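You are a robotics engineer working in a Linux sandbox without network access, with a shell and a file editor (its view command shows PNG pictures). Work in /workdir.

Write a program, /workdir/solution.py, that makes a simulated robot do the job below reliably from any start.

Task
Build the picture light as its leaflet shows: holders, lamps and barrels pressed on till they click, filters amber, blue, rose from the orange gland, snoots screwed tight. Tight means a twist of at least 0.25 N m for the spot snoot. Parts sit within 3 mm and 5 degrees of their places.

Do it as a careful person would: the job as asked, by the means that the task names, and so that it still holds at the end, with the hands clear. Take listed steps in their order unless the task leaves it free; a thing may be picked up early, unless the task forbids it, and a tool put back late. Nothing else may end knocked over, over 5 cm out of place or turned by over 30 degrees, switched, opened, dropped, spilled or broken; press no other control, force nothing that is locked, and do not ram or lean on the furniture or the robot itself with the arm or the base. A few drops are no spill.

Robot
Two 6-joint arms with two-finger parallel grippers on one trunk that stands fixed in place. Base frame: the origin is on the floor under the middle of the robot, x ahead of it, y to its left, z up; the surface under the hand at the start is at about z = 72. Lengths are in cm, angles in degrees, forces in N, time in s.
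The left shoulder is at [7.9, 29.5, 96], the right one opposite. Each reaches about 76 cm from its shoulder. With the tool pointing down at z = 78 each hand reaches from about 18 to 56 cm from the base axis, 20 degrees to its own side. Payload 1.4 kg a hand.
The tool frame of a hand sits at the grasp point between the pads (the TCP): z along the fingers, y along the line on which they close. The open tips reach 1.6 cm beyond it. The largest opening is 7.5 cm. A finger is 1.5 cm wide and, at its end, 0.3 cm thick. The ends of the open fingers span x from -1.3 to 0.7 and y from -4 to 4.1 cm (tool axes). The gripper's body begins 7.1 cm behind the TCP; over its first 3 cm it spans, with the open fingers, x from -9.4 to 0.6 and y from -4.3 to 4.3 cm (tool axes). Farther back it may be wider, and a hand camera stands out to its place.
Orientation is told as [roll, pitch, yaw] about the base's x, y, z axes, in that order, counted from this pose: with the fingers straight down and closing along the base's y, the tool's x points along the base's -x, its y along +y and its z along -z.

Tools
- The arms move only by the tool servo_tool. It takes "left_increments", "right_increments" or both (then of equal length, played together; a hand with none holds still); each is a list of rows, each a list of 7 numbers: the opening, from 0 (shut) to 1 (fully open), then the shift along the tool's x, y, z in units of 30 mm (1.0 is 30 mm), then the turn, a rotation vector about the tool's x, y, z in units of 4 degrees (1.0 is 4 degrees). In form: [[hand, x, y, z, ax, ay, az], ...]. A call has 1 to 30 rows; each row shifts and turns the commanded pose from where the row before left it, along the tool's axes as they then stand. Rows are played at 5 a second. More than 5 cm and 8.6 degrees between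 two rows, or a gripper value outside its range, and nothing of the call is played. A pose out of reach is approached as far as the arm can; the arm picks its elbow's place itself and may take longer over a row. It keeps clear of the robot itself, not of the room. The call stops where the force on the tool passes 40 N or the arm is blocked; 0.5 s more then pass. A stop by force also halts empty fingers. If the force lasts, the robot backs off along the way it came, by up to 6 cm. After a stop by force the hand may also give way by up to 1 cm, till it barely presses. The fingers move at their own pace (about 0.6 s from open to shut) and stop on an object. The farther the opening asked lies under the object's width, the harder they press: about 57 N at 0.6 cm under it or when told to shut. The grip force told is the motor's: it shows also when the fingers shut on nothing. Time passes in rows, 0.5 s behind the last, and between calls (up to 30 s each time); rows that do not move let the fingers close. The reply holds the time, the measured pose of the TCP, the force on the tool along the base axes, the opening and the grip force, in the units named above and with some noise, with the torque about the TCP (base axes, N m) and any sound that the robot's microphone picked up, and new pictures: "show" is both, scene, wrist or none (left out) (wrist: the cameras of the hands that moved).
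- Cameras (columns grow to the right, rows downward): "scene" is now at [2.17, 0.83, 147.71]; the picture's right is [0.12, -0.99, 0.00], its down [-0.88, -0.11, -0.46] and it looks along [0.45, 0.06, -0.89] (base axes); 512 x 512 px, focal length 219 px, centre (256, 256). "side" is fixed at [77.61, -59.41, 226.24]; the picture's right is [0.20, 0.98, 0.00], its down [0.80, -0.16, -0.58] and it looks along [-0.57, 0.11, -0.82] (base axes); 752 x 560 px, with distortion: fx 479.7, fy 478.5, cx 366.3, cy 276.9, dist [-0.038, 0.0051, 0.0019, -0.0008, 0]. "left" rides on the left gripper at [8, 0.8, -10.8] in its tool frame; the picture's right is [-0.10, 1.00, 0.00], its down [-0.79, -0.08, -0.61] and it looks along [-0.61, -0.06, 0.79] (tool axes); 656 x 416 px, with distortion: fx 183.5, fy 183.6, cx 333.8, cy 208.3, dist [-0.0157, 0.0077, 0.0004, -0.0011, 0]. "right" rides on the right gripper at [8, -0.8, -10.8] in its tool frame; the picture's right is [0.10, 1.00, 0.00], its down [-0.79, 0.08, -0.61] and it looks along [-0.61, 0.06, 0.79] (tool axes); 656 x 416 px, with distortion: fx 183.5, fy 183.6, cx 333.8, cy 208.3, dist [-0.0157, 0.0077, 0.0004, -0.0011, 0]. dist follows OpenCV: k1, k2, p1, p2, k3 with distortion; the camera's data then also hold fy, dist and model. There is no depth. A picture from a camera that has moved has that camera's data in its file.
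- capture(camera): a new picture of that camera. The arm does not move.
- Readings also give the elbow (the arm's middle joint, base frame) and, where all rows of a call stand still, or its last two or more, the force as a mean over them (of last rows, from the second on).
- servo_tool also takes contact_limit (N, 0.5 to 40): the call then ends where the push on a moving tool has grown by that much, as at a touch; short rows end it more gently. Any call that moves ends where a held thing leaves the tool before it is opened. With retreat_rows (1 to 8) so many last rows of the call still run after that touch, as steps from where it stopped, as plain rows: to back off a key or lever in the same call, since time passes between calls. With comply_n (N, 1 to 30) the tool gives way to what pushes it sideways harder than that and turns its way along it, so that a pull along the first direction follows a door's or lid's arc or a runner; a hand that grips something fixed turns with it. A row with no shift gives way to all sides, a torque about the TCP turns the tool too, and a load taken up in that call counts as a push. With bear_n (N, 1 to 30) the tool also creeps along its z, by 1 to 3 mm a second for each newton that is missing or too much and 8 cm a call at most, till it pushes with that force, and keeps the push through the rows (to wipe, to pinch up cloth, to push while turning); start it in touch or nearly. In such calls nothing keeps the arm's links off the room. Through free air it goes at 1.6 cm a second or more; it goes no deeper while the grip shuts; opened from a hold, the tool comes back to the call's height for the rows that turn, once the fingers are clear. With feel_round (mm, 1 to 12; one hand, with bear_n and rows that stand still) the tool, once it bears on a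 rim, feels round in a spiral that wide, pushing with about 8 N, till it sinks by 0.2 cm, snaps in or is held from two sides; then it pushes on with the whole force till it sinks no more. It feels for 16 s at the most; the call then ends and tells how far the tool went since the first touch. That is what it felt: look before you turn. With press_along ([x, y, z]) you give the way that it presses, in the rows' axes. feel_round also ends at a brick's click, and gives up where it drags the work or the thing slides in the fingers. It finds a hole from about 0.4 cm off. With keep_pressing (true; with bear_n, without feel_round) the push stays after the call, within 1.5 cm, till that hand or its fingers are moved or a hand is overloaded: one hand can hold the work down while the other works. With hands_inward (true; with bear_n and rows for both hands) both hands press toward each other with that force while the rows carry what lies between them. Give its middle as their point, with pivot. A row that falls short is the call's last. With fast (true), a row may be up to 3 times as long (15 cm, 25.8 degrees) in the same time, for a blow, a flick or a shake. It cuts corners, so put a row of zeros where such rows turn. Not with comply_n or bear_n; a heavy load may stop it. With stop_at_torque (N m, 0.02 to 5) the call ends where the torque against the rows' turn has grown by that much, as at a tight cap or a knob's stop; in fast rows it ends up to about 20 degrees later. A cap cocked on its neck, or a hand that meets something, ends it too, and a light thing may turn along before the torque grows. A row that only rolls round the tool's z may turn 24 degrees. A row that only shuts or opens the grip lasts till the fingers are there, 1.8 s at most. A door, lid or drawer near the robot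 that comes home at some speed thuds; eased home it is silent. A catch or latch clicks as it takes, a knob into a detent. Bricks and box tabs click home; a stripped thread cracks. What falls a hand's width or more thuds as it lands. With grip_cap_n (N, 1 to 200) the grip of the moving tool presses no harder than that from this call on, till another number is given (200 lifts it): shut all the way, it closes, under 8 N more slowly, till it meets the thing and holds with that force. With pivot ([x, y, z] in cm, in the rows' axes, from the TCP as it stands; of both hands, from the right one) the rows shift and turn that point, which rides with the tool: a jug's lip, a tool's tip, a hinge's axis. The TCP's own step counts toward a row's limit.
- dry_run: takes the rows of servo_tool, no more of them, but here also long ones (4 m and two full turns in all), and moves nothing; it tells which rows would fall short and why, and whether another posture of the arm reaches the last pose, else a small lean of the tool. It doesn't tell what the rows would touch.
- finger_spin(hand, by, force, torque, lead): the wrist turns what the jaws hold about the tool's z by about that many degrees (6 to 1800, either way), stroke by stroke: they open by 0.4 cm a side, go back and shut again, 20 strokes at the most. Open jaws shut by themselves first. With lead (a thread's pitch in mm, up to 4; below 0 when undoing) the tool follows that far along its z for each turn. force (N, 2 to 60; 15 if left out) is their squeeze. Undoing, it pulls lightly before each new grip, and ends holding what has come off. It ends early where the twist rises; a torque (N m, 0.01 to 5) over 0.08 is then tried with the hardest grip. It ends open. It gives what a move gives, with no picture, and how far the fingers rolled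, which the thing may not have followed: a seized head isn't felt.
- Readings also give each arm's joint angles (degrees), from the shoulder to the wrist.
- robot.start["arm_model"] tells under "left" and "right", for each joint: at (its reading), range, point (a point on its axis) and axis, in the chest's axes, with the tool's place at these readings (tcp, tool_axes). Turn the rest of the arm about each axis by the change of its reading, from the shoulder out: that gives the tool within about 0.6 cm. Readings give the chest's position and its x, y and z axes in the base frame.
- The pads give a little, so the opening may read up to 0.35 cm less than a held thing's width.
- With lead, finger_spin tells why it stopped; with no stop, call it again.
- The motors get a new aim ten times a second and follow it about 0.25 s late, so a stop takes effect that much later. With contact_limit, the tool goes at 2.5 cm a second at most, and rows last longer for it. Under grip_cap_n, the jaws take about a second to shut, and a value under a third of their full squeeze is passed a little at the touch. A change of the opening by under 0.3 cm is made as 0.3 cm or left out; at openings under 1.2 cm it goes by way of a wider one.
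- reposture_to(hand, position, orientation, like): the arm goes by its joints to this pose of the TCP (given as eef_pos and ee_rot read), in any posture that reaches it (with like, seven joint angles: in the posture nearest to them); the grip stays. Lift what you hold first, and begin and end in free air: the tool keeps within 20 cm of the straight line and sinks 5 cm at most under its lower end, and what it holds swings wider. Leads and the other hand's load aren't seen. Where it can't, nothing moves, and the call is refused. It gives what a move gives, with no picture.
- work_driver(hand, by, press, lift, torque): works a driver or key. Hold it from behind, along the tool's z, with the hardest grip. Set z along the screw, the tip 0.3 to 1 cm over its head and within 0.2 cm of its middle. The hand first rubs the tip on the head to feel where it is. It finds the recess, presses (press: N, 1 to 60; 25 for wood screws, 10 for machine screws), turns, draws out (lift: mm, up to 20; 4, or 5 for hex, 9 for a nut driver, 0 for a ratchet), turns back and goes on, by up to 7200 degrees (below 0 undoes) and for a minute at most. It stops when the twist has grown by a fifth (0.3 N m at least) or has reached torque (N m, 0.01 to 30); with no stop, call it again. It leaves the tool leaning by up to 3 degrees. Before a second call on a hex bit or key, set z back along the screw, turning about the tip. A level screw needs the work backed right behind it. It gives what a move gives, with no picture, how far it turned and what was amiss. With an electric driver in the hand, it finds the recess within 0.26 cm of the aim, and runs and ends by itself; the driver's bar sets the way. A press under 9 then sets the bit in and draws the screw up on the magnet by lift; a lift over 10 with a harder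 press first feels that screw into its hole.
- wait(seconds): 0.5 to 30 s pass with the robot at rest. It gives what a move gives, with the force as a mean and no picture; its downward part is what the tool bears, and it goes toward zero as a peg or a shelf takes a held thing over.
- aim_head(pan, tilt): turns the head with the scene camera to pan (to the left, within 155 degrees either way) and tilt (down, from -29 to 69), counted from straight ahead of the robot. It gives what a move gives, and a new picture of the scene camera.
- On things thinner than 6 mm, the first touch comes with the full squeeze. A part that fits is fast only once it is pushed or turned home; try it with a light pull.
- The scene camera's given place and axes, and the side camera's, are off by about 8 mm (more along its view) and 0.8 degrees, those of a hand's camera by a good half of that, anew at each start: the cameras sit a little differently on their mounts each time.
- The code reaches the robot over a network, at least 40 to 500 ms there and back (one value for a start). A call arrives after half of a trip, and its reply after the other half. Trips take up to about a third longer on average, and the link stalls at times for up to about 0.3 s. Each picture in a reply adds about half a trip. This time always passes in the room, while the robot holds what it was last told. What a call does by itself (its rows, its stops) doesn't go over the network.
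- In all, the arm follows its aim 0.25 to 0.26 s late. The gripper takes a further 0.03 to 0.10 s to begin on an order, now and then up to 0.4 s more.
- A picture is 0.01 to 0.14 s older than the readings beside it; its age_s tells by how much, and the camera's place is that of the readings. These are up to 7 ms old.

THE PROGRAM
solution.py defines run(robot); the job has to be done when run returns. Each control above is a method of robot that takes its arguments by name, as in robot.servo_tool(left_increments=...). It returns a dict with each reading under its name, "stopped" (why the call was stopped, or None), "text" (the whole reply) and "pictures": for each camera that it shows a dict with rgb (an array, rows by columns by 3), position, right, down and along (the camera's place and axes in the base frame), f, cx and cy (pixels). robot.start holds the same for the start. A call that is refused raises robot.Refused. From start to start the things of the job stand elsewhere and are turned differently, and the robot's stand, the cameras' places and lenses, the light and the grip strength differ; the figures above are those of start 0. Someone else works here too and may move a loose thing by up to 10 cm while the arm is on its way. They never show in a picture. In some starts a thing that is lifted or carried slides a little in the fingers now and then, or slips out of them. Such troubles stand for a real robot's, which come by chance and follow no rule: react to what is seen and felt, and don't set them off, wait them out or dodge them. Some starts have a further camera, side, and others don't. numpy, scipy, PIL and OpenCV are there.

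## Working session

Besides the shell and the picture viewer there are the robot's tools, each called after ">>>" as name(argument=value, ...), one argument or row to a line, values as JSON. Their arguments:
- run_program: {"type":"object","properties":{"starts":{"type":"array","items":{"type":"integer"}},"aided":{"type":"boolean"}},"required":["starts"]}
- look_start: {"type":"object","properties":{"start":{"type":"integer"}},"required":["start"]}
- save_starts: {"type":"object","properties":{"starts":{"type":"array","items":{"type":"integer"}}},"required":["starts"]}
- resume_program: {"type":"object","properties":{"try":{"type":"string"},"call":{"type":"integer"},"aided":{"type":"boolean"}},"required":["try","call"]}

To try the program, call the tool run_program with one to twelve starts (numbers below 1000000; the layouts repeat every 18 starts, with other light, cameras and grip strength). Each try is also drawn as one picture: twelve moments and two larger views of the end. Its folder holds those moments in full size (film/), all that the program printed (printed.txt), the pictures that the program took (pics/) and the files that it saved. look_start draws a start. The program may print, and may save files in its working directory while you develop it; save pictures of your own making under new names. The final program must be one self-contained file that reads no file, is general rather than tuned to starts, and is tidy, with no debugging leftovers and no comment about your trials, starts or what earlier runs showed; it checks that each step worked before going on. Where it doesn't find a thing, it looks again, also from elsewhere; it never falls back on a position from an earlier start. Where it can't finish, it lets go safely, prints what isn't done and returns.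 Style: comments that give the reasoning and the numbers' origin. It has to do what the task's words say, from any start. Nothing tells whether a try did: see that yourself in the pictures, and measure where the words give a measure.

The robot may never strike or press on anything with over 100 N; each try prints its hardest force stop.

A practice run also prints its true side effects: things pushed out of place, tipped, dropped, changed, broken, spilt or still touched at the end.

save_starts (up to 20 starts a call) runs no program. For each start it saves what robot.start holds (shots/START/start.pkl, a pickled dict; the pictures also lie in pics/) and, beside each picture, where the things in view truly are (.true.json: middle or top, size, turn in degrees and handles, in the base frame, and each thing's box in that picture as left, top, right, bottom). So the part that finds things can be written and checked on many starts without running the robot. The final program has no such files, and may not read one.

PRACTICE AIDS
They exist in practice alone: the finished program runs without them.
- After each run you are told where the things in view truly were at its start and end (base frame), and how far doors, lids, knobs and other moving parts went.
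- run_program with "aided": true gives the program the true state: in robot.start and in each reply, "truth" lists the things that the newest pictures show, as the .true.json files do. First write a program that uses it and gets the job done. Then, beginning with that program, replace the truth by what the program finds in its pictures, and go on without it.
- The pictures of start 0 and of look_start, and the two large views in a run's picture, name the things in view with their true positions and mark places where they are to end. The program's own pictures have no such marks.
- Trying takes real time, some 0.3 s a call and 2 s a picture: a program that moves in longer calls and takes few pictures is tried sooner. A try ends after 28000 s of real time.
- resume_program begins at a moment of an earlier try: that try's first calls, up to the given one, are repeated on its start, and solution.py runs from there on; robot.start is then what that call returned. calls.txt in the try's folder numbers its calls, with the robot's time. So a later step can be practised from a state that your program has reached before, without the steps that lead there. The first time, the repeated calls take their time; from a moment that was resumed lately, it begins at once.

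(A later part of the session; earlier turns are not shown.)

```bash
cd /workdir/dev/src; cat 48_travel.py 50_calib.py 55_bench.py
```

```text
def surroundings(board):
    """What stands round the board, as generous blocks in the board's frame."""
    leaflets = Solid([(x, y, z) for x in (-46, 46) for y, z in ((17.5, -1.2), (33.7, 25.8), (45, 25.8), (45, -1.2))], UNKNOWN)
    return [Thing("leaflets", board.frame, [leaflets]),
            Thing("bench", board.frame, [block(40, 120, -8, 32, UNKNOWN, at=(-69, 0))]),
            Thing("twine", board.frame, [block(16, 14, -1.2, 16, UNKNOWN, at=(58, 31))])]


# The robot aims a hand no nearer to its beam and its arms' feet than these boxes let these balls
# come (centre in the tool frame, radius). They fit what dry_run answers to within 0.7 cm.
TRUNK = Thing("trunk", pose(), [block(32, 86, 79.3, 85.5, HAND), *(block(21.6, 8, 80, 100.5, HAND, at=(0, y)) for y in (-29.5, 29.5))])
HAND_BALLS = np.array([[8.8, 0, -12, 1.8], [-4.4, 0, -17.3, 3.5], *(
    [x, side * y, z, radius] for side in (-1, 1) for x, y, z, radius in (
        (-0.1, 3.6, 0.8, 1.5), (-1.2, 4, -5, 3.1), (-7.6, 4.2, -6.2, 2.9), (9.8, 2.3, -12.8, 0.1)))])


def trunk_room(arm, joints):
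    frames = joint_frames(arm.given_base, joints - arm.errors[:6])
    centres = np.concatenate([apply(frames[6], HAND_BALLS[:, :3]), apply(frames[3], X[None])], -2)
    beyond = np.array([np.maximum(box.corners.min(0) - centres, centres - box.corners.max(0)) for box in TRUNK.solids])
    return (np.linalg.norm(np.maximum(beyond, 0), axis=-1) - np.r_[HAND_BALLS[:, 3], 5.8]).min((0, -1))


def limbs(arm):
    frames = joint_frames(arm.base, arm.joints)
    held = [arm.held.at(frames[6] @ arm.held.grip)] if arm.held else []
    return [Thing("hand", frames[6], hand_solids(arm.state.width)), *held,
            *(Thing("arm", frames[k], solids) for k, solids in LIMBS.items())]


def arm_room(arm, joints, width, things, carried=np.zeros((0, 3)), enough=3.0):
    """The room that the arm has at these joints, with carried points given in the tool frame."""
    frames = joint_frames(arm.base, joints)
    points = apply(frames[6], np.concatenate([hand_points(width), carried]))
    balls = np.concatenate([apply(frames[k], centres) for k, centres in LIMB_BALLS.items()], -2)
    radii = np.r_[np.zeros(points.shape[-2]), np.full(balls.shape[-2], 4.5)]
    return clearance(np.concatenate([points, balls], -2), things, radii, enough)


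def route(arm, goal, things, carried=np.zeros((0, 3))):
    """Corners of a short way to the goal joints that keeps clear of the things."""
    start, width = arm.joints, max(arm.state.width, arm.opening)
    ends = arm_room(arm, np.array([start, goal]), width, things, carried)

    def clear(corners):
        steps = np.concatenate([np.linspace(first, last, int(np.abs(last - first).max() / 2.5) + 2)
                                for first, last in zip(corners, corners[1:])])
        # The way needs 2.5 cm of room; next to an end that has less, it may have less too.
        places = forward(arm.base, steps)[:, :3, 3]
        needed = np.minimum(2.5, np.minimum(
            ends[0] - 0.2 + 0.3 * np.linalg.norm(places - places[0], axis=1),
            ends[1] - 0.2 + 0.3 * np.linalg.norm(places - places[-1], axis=1)))
        return (trunk_room(arm, steps).min() >= min(trunk_room(arm, steps[[0, -1]]).min() - 0.3, 1)
                and np.all(arm_room(arm, steps, width, things, carried) >= needed))

    def tucked(joints, share):
        return joints + share * (np.array([joints[0], 0, 100, 55, 0, joints[5]]) - joints)

    def raised(joints, degrees):
        return joints + degrees * np.array([0, -1, 0.3, 0.5, 0, 0])

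    def detours(joints):
        corners = [joints, *(tucked(joints, share) for share in (0.3, 0.6, 1)),
                   *(raised(joints, degrees) for degrees in (8, 16, 28))]
        corners += [backward(arm.base, shifted(forward(arm.base, joints), [0, 0, up])) for up in (5, 10)]
        return [corner for corner in corners if joint_room(corner) >= min(joint_room(joints), 0)]

    ways = [[start, first, last, goal] for first in detours(start) for last in detours(goal)]
    ways.sort(key=lambda way: np.abs(np.diff(way, axis=0) * [1, 1, 1, 0.6, 0.6, 0.5]).max(1).sum())
    ways = ([start, *(corner for before, corner in zip(way, way[1:]) if corner is not before)] for way in ways)
    for way in islice(filter(clear, ways), 12):
        if arm.allows(way[1:]):
            return way[1:]
    raise Trouble("no clear way leads there")


def viewpoints(arm, target, distance, lean, yaw):
    """Joints that show the target in the clear part of the picture, nearest to the wish first."""
    leans, yaws, extra = (grid.ravel() for grid in np.meshgrid(
        np.arange(-20, 61, 10), np.arange(-130, 131, 10), [0, 4, 9]))
    axes = turn(2, yaws) @ turn(1, -leans) @ FINGERS_DOWN
    # 16 degrees off the fingers' direction, the target shows 45 rows above their tips.
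    sight = arm.given_mount[:3, 3] + np.outer(distance + extra, turn(1, -16) @ Z)
    joints = backward(arm.base, pose(target - (axes @ sight[..., None])[..., 0], axes))
    cost = np.abs(leans - lean) + 0.5 * np.abs(yaws - yaw) + 4 * extra
    order = np.argsort(cost, kind="stable")
    return joints[order[joint_room(joints[order]) > 3]]

# ---------------------------------------------------------------------------
# Finding the bar and the board, and with them the arms' errors
# ---------------------------------------------------------------------------

BARE_BOARD = Thing("board", pose([40, 0, BOARD_TOP]), [block(200, 200, -1, 0, WOOD)])


def flat_pose(numbers):
    return pose([numbers[0], numbers[1], BOARD_TOP], turn(2, numbers[2]))


def ground(height, cell=0.5):
    """A grid of points at this height over all that the arms can reach."""
    return np.stack(np.meshgrid(np.arange(5, 85, cell), np.arange(-70, 70, cell), [height],
                                indexing="ij"), -1)[:, :, 0]


def wood_and_white(view, points):
    """Which of the points show wood, which white, and which lie in the picture at all."""
    pixels = view.pixels(points)
    seen = view.inside(pixels)
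    red, green, blue = np.moveaxis(view.sample(pixels) + 1, -1, 0)
    # Under all casts the board's blue is 0.4 to 0.65 of its red; the floor has less green.
    wood = seen & (blue < 0.72 * red) & (blue > 0.33 * red) & (green > 0.72 * red)
    white = seen & (blue > 0.78 * red) & (green > (np.median(green[wood]) if wood.any() else 255))
    return wood, white, seen


def best_match(points, layers, size):
    """Lay a pattern on the grid at all places and turns; gives the best score and its pose.

    Each layer is (evidence, weight, function that tells the pattern's cells from how far
    they lie along and across). Both patterns lie roughly across the robot.
    """
    cell = points[1, 0, 0] - points[0, 0, 0]
    span = np.arange(-int(size / cell), int(size / cell) + 1) * cell
    offsets = np.stack(np.meshgrid(span, span, indexing="ij"), -1)
    matches = []
    for yaw in np.arange(-114, -65, 1.5):
        along, across = np.abs(np.moveaxis(offsets @ turn(2, yaw)[:2, :2], -1, 0))
        masks = [cells(along, across) for _, _, cells in layers]
        score = sum(cv2.filter2D(evidence.astype(np.float32), -1, weight * mask / mask.sum(), borderType=0)
                    for (evidence, weight, _), mask in zip(layers, masks))
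        matches.append((score.max(), *points[np.unravel_index(score.argmax(), score.shape)][:2], yaw))
    return max(matches)[0], np.array(max(matches)[1:])


def spot_bar(view):
    """How well and where this view shows the bar: a white strip with three slots, amid wood."""
    points = ground(BOARD_TOP + BAR_HEIGHT)
    wood, white, seen = wood_and_white(view, points)
    return best_match(points, [
        (1.0 * white - wood, 1, lambda x, y: (x < 16.5) & (y < 3.4)),
        (1.0 * wood - white, 1, lambda x, y: (x < 20) & (y < 7.5) & ((x > 17.5) | (y > 5))),
        (seen & ~white, 0.7, lambda x, y: (x < 16) & (y < 0.8) & (np.abs(wrapped(x, PITCH)) < 1.8))], 22)


def spot_board(views):
    """Where the views together have the board: a field of wood with none round it."""
    points = ground(BOARD_TOP)
    woods, _, seen = np.sum([wood_and_white(view, points) for view in views], 0)
    share = woods / np.maximum(seen, 1)
    return best_match(points, [
        (share, 1, lambda x, y: (x < 39.6) & (y < 15.8) & (y > 13)),
        (share, 1, lambda x, y: (x < 39.6) & (y < 15.8) & (x > 37)),
        (share, -1, lambda x, y: (x < 39.6) & (y < 18.5) & (y > 15.8)),
        (share, -1, lambda x, y: (x < 42.5) & (y < 15.8) & (x > 39.6))], 48)[1]


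class Calibration:
    """Fits both arms' errors and the places of the bar and the board to the pictures."""

    def __init__(self, arms):
        self.arms = arms
        self.bar, self.board = (Thing(kind, pose()) for kind in ("bar", "board"))
        self.numbers = np.r_[ArmModel.USUAL, ArmModel.USUAL, np.zeros(6)]
        self.spread = np.r_[ArmModel.SPREAD, ArmModel.SPREAD, [10.0] * 6]

    def cameras(self, views, numbers):
        for arm, errors in zip(self.arms, (numbers[:18], numbers[18:36])):
            arm.adopt(errors)
        return [view.arm.true_pose(view.state) @ view.arm.mount for view in views]

    def improve(self, views, misses, scale):
        prior = np.r_[ArmModel.USUAL, ArmModel.USUAL, self.numbers[36:]]
        self.numbers = robust_step(misses, self.numbers, self.spread, scale, prior)
        self.cameras([], self.numbers)
        self.bar.frame, self.board.frame = flat_pose(self.numbers[36:39]), flat_pose(self.numbers[39:])
        for view in views:
            view.place()

    def begin(self, views):
        """A first fit, from the outlines. Tells whether each arm saw the bar twice."""
        scores, places = (np.array(column) for column in zip(*map(spot_bar, views)))
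        # A full match scores 2.7. Before this fit, true matches agree within some 7 cm.
        agreeing = (np.linalg.norm(places[:, None, :2] - places[:, :2], axis=-1) < 7) & (scores > 1)
        chosen = agreeing[np.argmax(agreeing @ scores)]
        spotted = [(view, place) for view, place, good in zip(views, places, chosen) if good]
        if any(sum(view.arm is arm for view, _ in spotted) < 2 for arm in self.arms):
            return False
        self.numbers[36:39] = np.median(places[chosen], 0)
        slots = np.array([[-PITCH, 0, BAR_HEIGHT], [PITCH, 0, BAR_HEIGHT]])
        targets = np.array([view.pixels(apply(flat_pose(place), slots)) for view, place in spotted])

        def misses(numbers):
            points = apply(flat_pose(numbers[36:39]), slots)
            cameras = self.cameras([view for view, _ in spotted], numbers)
            return (np.array([view.pixels(points, camera)
                              for (view, _), camera in zip(spotted, cameras)]) - targets).ravel()

        for scale in (15, 8, 5, 5):
            self.improve(views, misses, scale)
        self.refine(views, (8, 6, 4, 3), [self.bar])
        self.numbers[39:] = spot_board(views)
        self.board.frame = flat_pose(self.numbers[39:])
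        self.refine(views, (9, 7, 5, 4, 3, 2), [self.bar, self.board])
        return True

    def refine(self, views, reaches, things, others=()):
        """Fit the edges of the bar, or of bar and board; gives each view's share that fits."""
        around = [*others, self.bar, self.board if self.board in things else BARE_BOARD]
        for reach in reaches:
            edges = [[Edges(view, thing, around, reach, 6) for thing in things] for view in views]

            def by_view(numbers):
                frames = flat_pose(numbers[36:39]), flat_pose(numbers[39:])
                cameras = self.cameras(views, numbers)
                return [np.concatenate([own.misses(frame, camera) for own, frame in zip(pair, frames)])
                        for pair, camera in zip(edges, cameras)]

            self.improve(views, lambda numbers: np.concatenate(by_view(numbers)), max(reach / 2.5, 0.7))
        return np.array([np.sum(np.abs(misses) < 1) / max(sum(own.shown for own in pair), 1)
                         for misses, pair in zip(by_view(self.numbers), edges)])

# ---------------------------------------------------------------------------
# What is known of the bench, and moving among the things on it
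# ---------------------------------------------------------------------------

class Bench:
    """The arms, the bar with what is built on it, and the loose parts."""

    def __init__(self, robot):
        self.arms = left, right = Arm(robot, "left"), Arm(robot, "right")
        left.other, right.other = right, left
        self.calibration = Calibration(self.arms)
        self.bar, self.board = self.calibration.bar, self.calibration.board
        self.table = Thing("table", pose(), [block(90, 200, 64, TABLE_TOP, TABLE, at=(50, 0))])
        self.stations = [{}, {}, {}]  # for each slot of the bar, its parts by kind
        self.loose = []
        self.neighbours = []  # other people's things, between which a part may have fallen
        self.around = []  # what else must not be touched
        self.bar_lost = False
        self.last_place = None  # where a part that goes missing was last known to be

    @property
    def built(self):
        return [part for station in self.stations for part in station.values()]

    @property
    def missing(self):
        """The kinds of the parts whose places are not known, one entry for each part."""
        known = [part.kind for part in (*self.built, *self.loose, *(arm.held for arm in self.arms if arm.held))]
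        return [kind for kind in KINDS for _ in range((1 if kind in FILTERS else 3) - known.count(kind))]

    def lose(self, part):
        self.loose.remove(part)
        self.last_place = part.middle

    def scene(self, *but):
        """All that the cameras are expected to see, but for the things named."""
        things = [self.table, self.board, self.bar, *self.built, *self.loose, *self.neighbours, TRUNK]
        return [thing for thing in things if not any(thing is other for other in but)]

    def obstacles(self, arm):
        return [*self.scene(), *self.around, *limbs(arm.other)]

    def move(self, arm, joints, rest=3):
        """Take the arm, with what it holds, round everything to these joints."""
        carried = np.zeros((0, 3)) if arm.held is None else apply(arm.held.grip, arm.held.corners[::3])
        arm.follow(route(arm, joints, self.obstacles(arm), carried), 4.0 if arm.held is None else 3.0, rest)

    def travel(self, arm, joints):
        self.clear_away(arm.other)
        self.move(arm, joints)

    def clear_away(self, arm):
        """Park the arm at its own side, high enough for the other one to pass."""
        parked = np.array([25.0 * arm.outward, -22, 106, 75, 0, 0])
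        if np.abs(arm.joints - parked).max() > 6:
            arm.adopt(arm.errors)
            self.move(arm, parked, rest=0)

    def look_at(self, arm, target, distance, lean, yaw):
        """A picture of the target from about the wished side, or None if there is no way to take one."""
        if not arm.other.held:
            self.clear_away(arm.other)
        arm.adopt(arm.errors)
        choices = viewpoints(arm, np.array(target, float), distance, lean, yaw)[:200]
        roomy = (arm_room(arm, choices, FULL_OPENING, self.obstacles(arm)) >= 2.5) & (trunk_room(arm, choices) > 1)
        eyes = (forward(arm.base, choices) @ arm.mount)[:, :3, 3]
        roomy &= cast(np.array(target, float), unit(eyes - target), [TRUNK])[0] > np.linalg.norm(eyes - target, axis=1)
        for joints in choices[roomy][:4]:
            try:
                self.move(arm, joints)
                return arm.view()
            except Trouble:
                continue
        return None
```

```bash
cd /workdir/dev/src; cat 60_plan.py 70_handling.py
```

```text
# ---------------------------------------------------------------------------
# Planning: which hand takes a part how, and whether it must be put down on the way
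# ---------------------------------------------------------------------------

# A way to hold a part: the fingers close across the z axis of `frame`, from one of the
# azimuths round it. The frame's origin lies `depth` down the pads, which read `width`.
Hold = namedtuple("Hold", "frame depth width azimuths", defaults=[np.arange(0, 360, 10)])
# hold: the one with which the part is mounted
# socket, seat: the part that takes it, and its own underside's height in that part's frame
# entry: how far above its seat its end meets the socket's rim
# tilt:  degrees that its top leans away from the arm as it enters. With one edge low it
#        finds the rim from twice as far off; a peg and a ring need opposite edges low.
# leans: the hand's least and greatest lean at the seat, from the part's axis. Between them
#        the camera sees the socket past the part.
Kind = namedtuple("Kind", "hold socket seat entry tilt leans")
FILTER = Kind(Hold(pose(1.3 * Z), 1.15, 4.6), "barrel", 4.35, 0.6, 0, (0, 35))
KINDS = {"holder": Kind(Hold(pose(4.5 * Z), 0.6, 4.9), "bar", 1.45, 1.15, -4, (0, 50)),
         "lamp": Kind(Hold(pose(3.25 * Z), 0.4, 3.38), "holder", 5.05, 0.5, -3, (-20, 45)),
         "barrel": Kind(Hold(pose(3.6 * Z), 0.4, 4.88), "holder", 5.0, 0.95, 5, (10, 50)),
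         "amber": FILTER, "blue": FILTER, "rose": FILTER,
         "snoot": Kind(Hold(pose(1.4 * Z), 0.6, 5.58), "barrel", 4.2, 0.75, 4, (10, 45))}
# To draw a holder out of a corner: across its foot either way, or from end to end.
SPARE_HOLDS = [Hold(pose(1.85 * Z), 0.8, 5.1, (90, 270)), Hold(pose(1.85 * Z), 0.8, 2.4, (0, 180)),
               Hold(pose(2.975 * Z, turn(0, 90)), 0.4, 5.85, (0, 180))]
KEYED = ("holder", "lamp")  # their plugs are oblong, and go in either way round
CLICKING = ("holder", "lamp", "barrel")
FILTERS = ("amber", "blue", "rose")  # in their order from the gland
# The ways in which a part rests: tilt of its axis, turn about that axis, and the risk
# (as a cost) that it falls over or rolls when it is put down so.
RESTS = {"holder": [(0, 0, 3), (68, 90, 0), (92, 0, 0.5), (180, 0, np.inf)],
         "lamp": [(0, 0, np.inf), (68, 90, 1), (180, 0, np.inf)],
         "barrel": [(0, 0, 0), (90, 0, 3), (180, 0, 1)], "snoot": [(0, 0, 0), (90, 0, 4), (180, 0, 1)],
         **{colour: [(0, 0, 0), (90, 0, 6), (180, 0, 1)] for colour in FILTERS}}
HARDEST = 37  # N: the hardest steady push, since the robot stops at 40
APPROACH = 6.0  # cm that the hand comes straight down
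# The cost of one more grasp, and of standing a lamp on a holder for it, against that of a cramped grasp.
PUTTING_DOWN, STANDING_BY = 2.5, 10


def resting(kind, tilt, roll):
    """The part's pose when it rests on the plane z = 0 with its middle over the origin."""
    part = Thing(kind, pose(rotation=turn(1, tilt) @ turn(2, roll)))
    return shifted(part.frame, -np.r_[part.middle[:2], apply(part.frame, part.corners)[:, 2].min()])


def grip_at(hold, lean, azimuth):
    """The part's pose in the tool frame (or a stack of them) when it is held so."""
    axes = turn(2, azimuth) @ turn(1, -lean) @ FINGERS_DOWN
    return inverse(hold.frame @ pose(-axes @ [-0.3, 0, hold.depth], axes))  # the pads' middle is at x = -0.3


def grips_of(kind, hold):
    azimuth, lean = (grid.ravel() for grid in np.meshgrid(hold.azimuths, np.arange(-175, 180, 10)))
    grips = grip_at(hold, lean, azimuth)
    # No wider piece of the part, such as a holder's foot, may come between the fingers.
    hand = Thing("hand", pose(), hand_solids(hold.width + 0.3))
    return grips[clearance(apply(grips, outline(SHAPES[kind], 1.2) if kind == "holder" else Thing(kind, pose()).corners), [hand]) > 0]


def lean_of(grips):
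    """The hand's lean from the part's axis, positive where it lowers the camera."""
    return np.degrees(np.arctan2(-grips[..., 0, 2], -grips[..., 2, 2]))


def cramp(bench, arm, tools, opening, but, push=0.0):
    """How risky it is to work at these tool poses, coming from above (inf: impossible)."""
    costs = np.full(len(tools), np.inf)
    live = np.flatnonzero(tools[:, 2, 2] < -0.45)  # leaning further, the hand's body meets the board
    poses = np.stack([shifted(tools[live], up * Z) for up in (0, 1.5, APPROACH + 1)], 1)
    joints = backward(arm.base, poses)
    # To push, the soft joints are aimed some centimetres lower, and that aim must be allowed too.
    aims = np.concatenate([joints, joints[:, :1] + arm.lead(joints[:, :1], poses[:, :1, :3, 3], push + 2)], 1)
    reach, trunk = (joint_room(aims) + [0, 0, 0, 3]).min(1), trunk_room(arm, aims).min(1)
    kept = (reach > 0) & (trunk > 0.5)
    live, poses, joints, reach, trunk = (values[kept] for values in (live, poses, joints, reach, trunk))
    if not len(live):
        return costs
    floors = [bench.table, bench.board]
    others = [*bench.scene(*but, *floors), *bench.around]
    fingers = apply(poses, finger_points(opening))
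    # The fingers come to within 2 mm of where they are sent; the body's model is rougher.
    room = np.minimum(clearance(fingers, others).min(1),
                      clearance(apply(poses, BODY_POINTS), floors + others).min(1) - 0.3)
    floor = clearance(fingers[:, 0], floors)
    tilt = angle_between(poses[:, 0, :3, 2], -Z)
    cost = (4 * np.exp(-room / 0.5) + 0.7 * np.exp(-floor / 0.3) + 2 * np.exp(-reach / 5) + 4 * np.exp(-trunk)
            + (tilt / 60)**2 + (joints[:, 0, 4] / 60)**2 + (joints[:, 0, 5] / 200)**2)
    for step in (inverse(failed) @ poses[:, 0] for failed in arm.failed):
        cost += 4 * np.exp(-np.sum(step[:, :3, 3]**2, 1) / 9 - (3 - np.trace(step[:, :3, :3], axis1=1, axis2=2)) / 0.2)
    costs[live] = np.where((room > 0.15) & (floor > 0), cost, np.inf)
    return costs


def pick_opening(hold):
    return min(hold.width + 2.2, FULL_OPENING)


def seat_of(bench, kind, slot):
    """Where the part belongs: upright in its socket as that now stands."""
    socket = bench.bar.frame @ pose([(slot - 1) * PITCH, 0, 0]) if kind == "holder" else \
        bench.stations[slot][KINDS[kind].socket].frame
    place = socket[:3, 3] + socket[:3, 2] * KINDS[kind].seat
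    return pose(place, turn(2, heading(socket[:3, 0])))


def tilted(arm, kind, frame):
    """The frame with the tilt that this kind of part has as it enters."""
    across = unit(np.cross(Z, frame[:3, 3] - arm.base[:3, 3]))
    return nudged(frame, np.r_[0, 0, 0, KINDS[kind].tilt * across])


def seat_costs(bench, arm, kind, slot, grips, keyed=True):
    """For each grip, the cost of mounting the part with it, and the part's turn that gives it."""
    least, most = KINDS[kind].leans
    lean = lean_of(grips)
    excess = np.abs(lean - np.clip(lean, least, most))
    usable = np.flatnonzero(excess < 9)
    keyed = keyed and kind in KEYED
    turns = np.arange(0, 360, 180 if keyed else 10)
    seats = seat_of(bench, kind, slot) @ pose(rotation=turn(2, turns))
    entries = np.array([tilted(arm, kind, shifted(seat, [0, 0, KINDS[kind].entry])) for seat in seats])
    own, costs = bench.stations[slot].values(), np.full((len(grips), len(turns)), np.inf)
    # A round part's grips differ only in their lean, so one of each is worked out.
    _, first, same = np.unique((np.arange(len(grips)) if keyed else lean)[usable].round(1),
                               return_index=True, return_inverse=True)
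    if len(usable):
        tools = [(frames @ inverse(grips[usable[first]])[:, None]).reshape(-1, 4, 4) for frames in (seats, entries)]
        worst = np.maximum(*(cramp(bench, arm, poses, KINDS[kind].hold.width + 1.4, own, push)
                             for poses, push in zip(tools, (HARDEST * (kind in CLICKING), 8))))
        costs[usable] = worst.reshape(len(first), -1)[same]
    # The lower the camera, the less it tells of how far off the socket is.
    costs += ((np.maximum(lean - 25, 0) / 14)**2 + (excess / 4)**2)[:, None]
    return costs.min(1), turns[costs.argmin(1)]


def free_spots(bench, but, count=10):
    """Places on the bare board with the most room round them, some way apart."""
    local = np.stack(np.meshgrid(np.arange(-36, 29, 1.5), np.arange(-11, 11.1, 1.5), [0.5]), -1).reshape(-1, 3)
    spots = apply(bench.board.frame, local)
    racks = Thing("racks", bench.board.frame, bench.board.solids[1:])
    room = clearance(spots[:, None], [racks, *bench.scene(*but, bench.table, bench.board)], enough=7)
    room -= 0.01 * np.hypot(spots[:, 0] - 36, spots[:, 1] / 2)  # rather where both hands work at ease
    along, behind, _ = apply(inverse(bench.bar.frame), spots).T
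    room[(np.abs(along) < 21) & (behind > 0)] = 0  # the light will grow in front of these
    chosen = []
    while len(chosen) < count and room.max() > 3.4:
        chosen.append(spots[room.argmax()] - 0.5 * Z)
        room[np.linalg.norm(spots - chosen[-1], axis=1) < 5] = 0
    return chosen


def handling(bench, part, frames, grips, hold, slant=0.4):
    """The cost of taking or leaving the part at these poses: by pose, arm and grip."""
    tools = frames[:, None] @ inverse(grips)
    # Unless the fingers close about level, the upper one comes down on the part.
    slants = np.abs(tools[..., 2, 1])
    level = slants < slant
    costs = np.full((len(frames), 2, len(grips)), np.inf)
    for k, arm in enumerate(bench.arms):
        costs[:, k][level] = cramp(bench, arm, tools[level], pick_opening(hold), [part]) + (slants[level] / 0.25)**2
    return costs


class Plan:
    """The cost still to come of holding a part with each arm and grip, on its way to a slot.

    With no slot, the part is only to get to an open place.
    """

    def __init__(self, bench, part, slot):
        self.bench, self.part, self.slot, self.hold = bench, part, slot, KINDS[part.kind].hold
        self.grips = grips_of(part.kind, self.hold)
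        self.costs = np.full((2, len(self.grips)), np.inf) if slot is None else \
            np.array([seat_costs(bench, arm, part.kind, slot, self.grips)[0] for arm in bench.arms])
        leans = lean_of(self.grips).round()
        self.alike = leans == np.unique(leans)[:, None]
        if part.kind == "lamp" and part.middle[2] < BOARD_TOP + 5:
            # On the floor, the turn of its plug is not known; an unlucky one means standing it on a holder.
            self.pool(lambda costs: np.minimum(costs, costs.min(1, keepdims=True) + STANDING_BY).mean(1))
        self.stops, self.onward = np.zeros((0, 4, 4)), np.zeros(0)

    def pool(self, summary):
        """Give the grips that differ only by a turn of the part one cost."""
        for same in self.alike:
            self.costs[:, same] = summary(self.costs[:, same])[:, None]

    def allow_stops(self):
        """Add the ways by which the part is put down and taken anew, up to three times."""
        kind, spots, frames, risks = self.part.kind, free_spots(self.bench, [self.part]), [], []
        for tilt, roll, risk in RESTS[kind]:
            headings = [0] if kind not in KEYED and tilt in (0, 180) else np.arange(0, 360 if tilt else 180, 22.5)
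            rests = pose(rotation=turn(2, np.array(headings))) @ resting(kind, tilt, roll)
            if risk < np.inf:
                frames += [shifted(rests, spot) for spot in spots]
                risks += [risk] * (len(rests) * len(spots))
        self.stops = np.concatenate(frames)
        moves = np.concatenate([handling(self.bench, self.part, some, self.grips, self.hold, 0.05) for some in frames])
        for _ in range(3):
            later = moves + (0 if self.slot is None else self.costs)
            self.onward = later.min((1, 2)) + risks + PUTTING_DOWN
            self.costs = np.minimum(self.costs, (moves + self.onward[:, None, None]).min(0))
            if kind != "holder":
                self.pool(lambda costs: costs.min(1))

    def first_grasp(self):
        """The whole cost, and the arm, hold and grip with which to take the part where it lies."""
        options = []
        for hold in [self.hold, *SPARE_HOLDS * (self.part.kind == "holder" and len(self.stops) > 0)]:
            grips = self.grips if hold is self.hold else grips_of(self.part.kind, hold)
            picks = handling(self.bench, self.part, self.part.frame[None], grips, hold)[0]
            costs = picks + self.costs if hold is self.hold else np.full(picks.shape, np.inf)
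            if self.part.kind == "holder" and len(self.stops):
                # Its grips that do not close level on a stop have not been weighed yet.
                for k in np.argsort(picks.min(0))[:min(np.isfinite(picks.min(0)).sum(), 30)]:
                    onward = handling(self.bench, self.part, self.stops, grips[[k]], hold)[..., 0] + self.onward[:, None]
                    costs[:, k] = np.minimum(costs[:, k], picks[:, k] + onward.min(0) + 1)
            side, k = np.unravel_index(costs.argmin(), costs.shape)
            options.append((costs.min(), self.bench.arms[side], hold, grips[k]))
        return min(options, key=lambda option: option[0])

    def best_stop(self, arm):
        """The cost and the pose of the best place for the arm to put the part down, as it now holds it."""
        if not len(self.stops):
            self.allow_stops()
        # What is round rests at any turn about its axis, and so does a lamp on its side.
        spins = pose(rotation=turn(2, np.arange(0, 360, 180 if self.part.kind == "holder" else 10)))
        costs = handling(self.bench, self.part, self.stops, self.part.grip @ spins, self.part.hold)[:, self.bench.arms.index(arm)]
        totals = costs + np.minimum(self.onward, 99)[:, None]
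        stop, k = np.unravel_index(totals.argmin(), totals.shape)
        return totals.min(), self.stops[stop] @ inverse(spins[k])

# ---------------------------------------------------------------------------
# Taking a part and putting it down
# ---------------------------------------------------------------------------

LYING = (0.6, 0.6, 0.05, 0.3, 0.3, 8)  # how far a resting part may be off where it was seen


def stand_up(bench):
    """Set all that is built upright on the bar."""
    for slot, station in enumerate(bench.stations):
        for kind, part in station.items():
            part.frame = seat_of(bench, kind, slot)


def see_held(bench, view, fresh=False):
    """Measure how the held part sits in the fingers. Tells whether it shows there.

    One picture hardly tells the distance. So a part fresh from the board is taken to be at
    the height that it had there, and later it is taken to slide only downwards.
    """
    held = view.arm.held
    axes = turn(2, heading(view.tool[:3, 1]) - 90)
    fits = []
    for sunk, swung in [(0, 0), (0, 0), (0.5, 0), (1, 0), *((sunk, swung) for sunk in (0, 0.6) for swung in (-24, -12, 12, 24))]:
        # The grasp tells the part's tilt better than a picture does, so at first it is kept.
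        spread = ((0.3, 0.3, 0.03) if fresh else (0.02, 0.1, 0.3)) + ((2, 2, 3) if fits else (0.2, 0.4, 1 + 2 * fresh))
        held.frame = shifted(view.tool @ pose(rotation=turn(1, swung)) @ held.grip, -sunk * Z)
        pivot = pose((held.frame @ held.hold.frame)[:3, 3], axes)
        share = fit_things([view], [held], bench.scene(), spread, (5, 4, 3, 2, 1.5), pivot)
        fits.append((share + 0.15 * (not fits) + 0.08 * (len(fits) == 1), inverse(view.tool) @ held.frame))
        if len(fits) > 1 and max(fit[0] for fit in fits) > 0.7:
            break
    note("held", held.kind, np.round([fit[0] for fit in fits], 2), "lean", lean_of(max(fits, key=lambda fit: fit[0])[1]).round(1), "moved", max(fits, key=lambda fit: fit[0])[1][:3, 3] - held.grip[:3, 3])
    share, grip = max(fits, key=lambda fit: fit[0])
    held.grip = grip if share > 0.35 else held.grip
    held.frame = view.tool @ held.grip
    return share > 0.35


def find_bar(bench, views, reach):
    """Fit the bar anew within this reach, with all that is built on it. Returns how well it shows."""
    bar, others = bench.bar, bench.scene(bench.bar, *bench.built)
    guesses = [bar.at(bar.frame @ pose(rotation=turn(2, yaw))) for yaw in np.arange(-3 * reach, 3.1 * reach, 1.5)]
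    score, guess = best_guesses(views, guesses, others, lattice(reach, 0.1 + 0.015 * reach))[0]
    bar.frame = guess.frame
    stand_up(bench)
    fit_things(views, [bar], bench.scene(), (0.3, 0.3, 0.001, 0.001, 0.001, 1), (4, 3, 2, 1.5))
    stand_up(bench)
    return score


def fit_to_bar(bench, view):
    """Correct the view by the bar, which stands loose and may have slid. Returns the share of it that fits."""
    held = [view.arm.held] if view.arm.held else []
    share = fit_camera(view, [bench.bar], bench.scene() + held)[0]
    if share < 0.8:
        before, camera = bench.bar.frame, view.camera
        view.place()
        find_bar(bench, [view], 1.5)
        anew = fit_camera(view, [bench.bar], bench.scene() + held)[0]
        note("bar slid?", round(share, 2), round(anew, 2), bench.bar.frame[:2, 3] - before[:2, 3], to_vector(bench.bar.frame[:3, :3] @ before[:3, :3].T))
        if anew > max(share + 0.1, 0.5):
            return anew
        bench.bar.frame = before
        stand_up(bench)
        view.place(camera)
    return share


def look_round(bench, arm, fresh=False):
    """A picture from where the arm is, by which its model and its hold are set right."""
    view = arm.view()
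    if arm.held:
        see_held(bench, view, fresh)
    fit_camera(view, [bench.bar, bench.board], [*bench.scene(), *filter(None, [arm.held])])
    arm.trust(view)
    return view


def plug_turn(view, lamp):
    """How well the lamp's plug shows, white on the dull end of the reflector, and how far it is turned."""
    guesses = [Thing("lamp", lamp.frame @ pose(rotation=turn(2, spin)), lamp.solids[:2]) for spin in range(0, 180, 10)]
    fits = []
    for _, end in best_guesses([view], guesses, [], lattice(1.2, 0.06) @ lamp.frame[:3, :3].T):
        fit_things([view], [end], [], (0.1, 0.1, 0.5, 2, 2, 5), (2, 1.5, 1.5), end.frame @ pose(Z))
        pixels = view.pixels(apply(end.frame, lattice(1.5, 0.05) + Z))
        paints = cast(view.eye, view.rays(pixels), [end])[1]
        likeness = np.corrcoef(view.sample(pixels[paints != UNKNOWN]).mean(1), paints[paints != UNKNOWN] == WHITE)[0, 1]
        fits.append((np.nan_to_num(likeness), heading(end.frame[:3, 0] @ lamp.frame[:3, :3])))
    return max(fits)


def see_plug(bench, arm):
    """Hold the lamp out to the other camera, to learn how its plug is turned.

    The reflector hides the plug from above, and on the board it stands in its own shade.
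    """
    lamp = arm.held
    bench.travel(arm, backward(arm.base, pose([38, 0, 104], turn(2, -80 * arm.outward) @ turn(1, -95) @ FINGERS_DOWN)))
    lamp.frame = arm.tool @ lamp.grip
    view = bench.look_at(arm.other, lamp.frame[:3, 3], 16, 60, 100 * arm.outward)
    score, spin = plug_turn(view, lamp) if view else (0, 0)
    note("plug", round(score, 2), round(spin, 1))
    if score < 0.5:
        raise Trouble("the lamp's plug does not show clearly")
    lamp.grip = lamp.grip @ pose(rotation=turn(2, spin))


def go_above(bench, arm, tool, height, push=2):
    """Travel to a height over the tool pose, and make sure that the robot would go on down."""
    arm.task = tool
    above = backward(arm.base, shifted(tool, height * Z))
    ready = with_elbow(arm.base, above, backward(arm.base, tool)[2])  # the elbow may then rest on the way down
    bench.travel(arm, ready if abs(np.sum((ready - above)[1:4])) < 4 and joint_room(ready) > 0 else above)
    if not arm.allows(arm.line_to(tool), push):
        raise Trouble("the robot will not take its hand there")


def reach_for(arm, tool):
    """Bring the open hand down to the tool pose, again if it stops off it."""
    for _ in range(3):
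        path = arm.line_to(shifted(tool, max(arm.tool[2, 3] - tool[2, 3] - 1.5, 2) * Z), tool)
        miss, last_step = arm.come_down(path, contact_limit=20), path[-1] - path[-2]
        note("reach", miss, "step", last_step, "lag", arm.state.lag, "lean", to_vector(arm.tool[:3, :3] @ tool[:3, :3].T))
        lags = np.clip(np.sign(last_step) * arm.state.lag, 0.6 * FRICTION, 1.3 * FRICTION)
        arm.friction += 0.5 * (np.abs(last_step) > 0.8) * (lags - arm.friction)
        if abs(miss[2]) < 0.2 and np.linalg.norm(miss) < 0.3:
            return
    if np.linalg.norm(miss) > 0.6:
        raise Trouble("the hand is held up on its way")


def recognise(bench, views, part, least_score):
    """Fit the part anew where it lies, give or take a centimetre. Tells whether it shows there."""
    others, seen = [Thing("desk", bench.board.frame), *bench.scene(part)], part.at(part.frame)
    shifts = lattice(1, 0.08)
    scores = edge_match(views, seen, others, shifts) - 0.05 * np.linalg.norm(shifts, axis=1)
    seen.frame = shifted(seen.frame, shifts[scores.argmax()])
    round_and_upright = part.kind != "holder" and abs(part.frame[2, 2]) > 0.99
    fit_things(views, [seen], others, (*LYING[:5], 0.01 if round_and_upright else LYING[5]), (5, 4, 3, 2, 1.5))
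    score = edge_match(views, seen, others, lattice(0.1 * (len(views) > 1), 0.1), apart=True)[0]
    note("seen", len(views), score.round(2), seen.frame[:3, 3] - part.frame[:3, 3], to_vector(seen.frame[:3, :3] @ part.frame[:3, :3].T))
    if score > least_score:
        part.frame = seen.frame
    return score > least_score


def look_again(bench, part, least_score):
    """Where the part did not show from above, something may have been in the way. If not, it counts as missing."""
    views = views_of(bench, part.middle, 19)
    if not views or not recognise(bench, views, part, least_score):
        bench.lose(part)
        raise Trouble(f"the {part.kind} is not where it was")


def take(bench, arm, part, hold, grip, least_score):
    """Go to the part, see that it is still there, grasp it and lift it."""
    part.hold, part.tries, arm.opening = hold, 0, pick_opening(hold)
    go_above(bench, arm, part.frame @ inverse(grip), APPROACH)
    if not recognise(bench, [look_round(bench, arm)], part, least_score):
        look_again(bench, part, least_score)
        go_above(bench, arm, part.frame @ inverse(grip), APPROACH)
        look_round(bench, arm)
    reach_for(arm, part.frame @ inverse(grip))
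    bench.lose(part)  # till it is safe in the fingers
    arm.grip(0)
    note("width", arm.state.width)
    if abs(arm.state.width - part.hold.width) > 0.45:
        raise Trouble(f"the fingers did not close on the {part.kind} as planned")
    # The fingers draw the part to their middle and square it to their faces.
    grip = inverse(arm.tool) @ part.frame
    centre = grip @ part.hold.frame
    squared = nudged(centre, np.r_[0, -centre[1, 3], 0, np.degrees(np.cross(centre[:3, 2], unit(centre[:3, 2] * [1, 0, 1])))])
    part.grip, arm.held = squared @ inverse(centre) @ grip, part
    arm.follow(arm.line_to(shifted(arm.tool, [0, 0, 4])), 1.5)
    arm.task = bench.last_place = None
    look_round(bench, arm, fresh=True)


def let_go(arm):
    """Open the fingers a little and lift them off."""
    width, arm.held = arm.state.width, None
    arm.grip(width + 1.4)
    arm.follow(arm.line_to(shifted(arm.tool, APPROACH * Z)), 1.5)
    arm.task = None


def put_down(bench, arm, frame):
    part = arm.held
    go_above(bench, arm, frame @ inverse(part.grip), 4)
    look_round(bench, arm)
    tool = frame @ inverse(part.grip)
    miss = arm.come_down(arm.line_to(shifted(tool, Z), shifted(tool, -0.25 * Z)), contact_limit=20) - 0.25 * Z
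    note("put down", miss)
    if miss[2] > 0.6:
        raise Trouble(f"something lies under the {part.kind}")
    part.frame = shifted(frame, miss * [1, 1, 0])
    bench.loose.append(part)
    let_go(arm)
    if not recognise(bench, [look_round(bench, arm)], part, 0.45):
        look_again(bench, part, 0.45)
```

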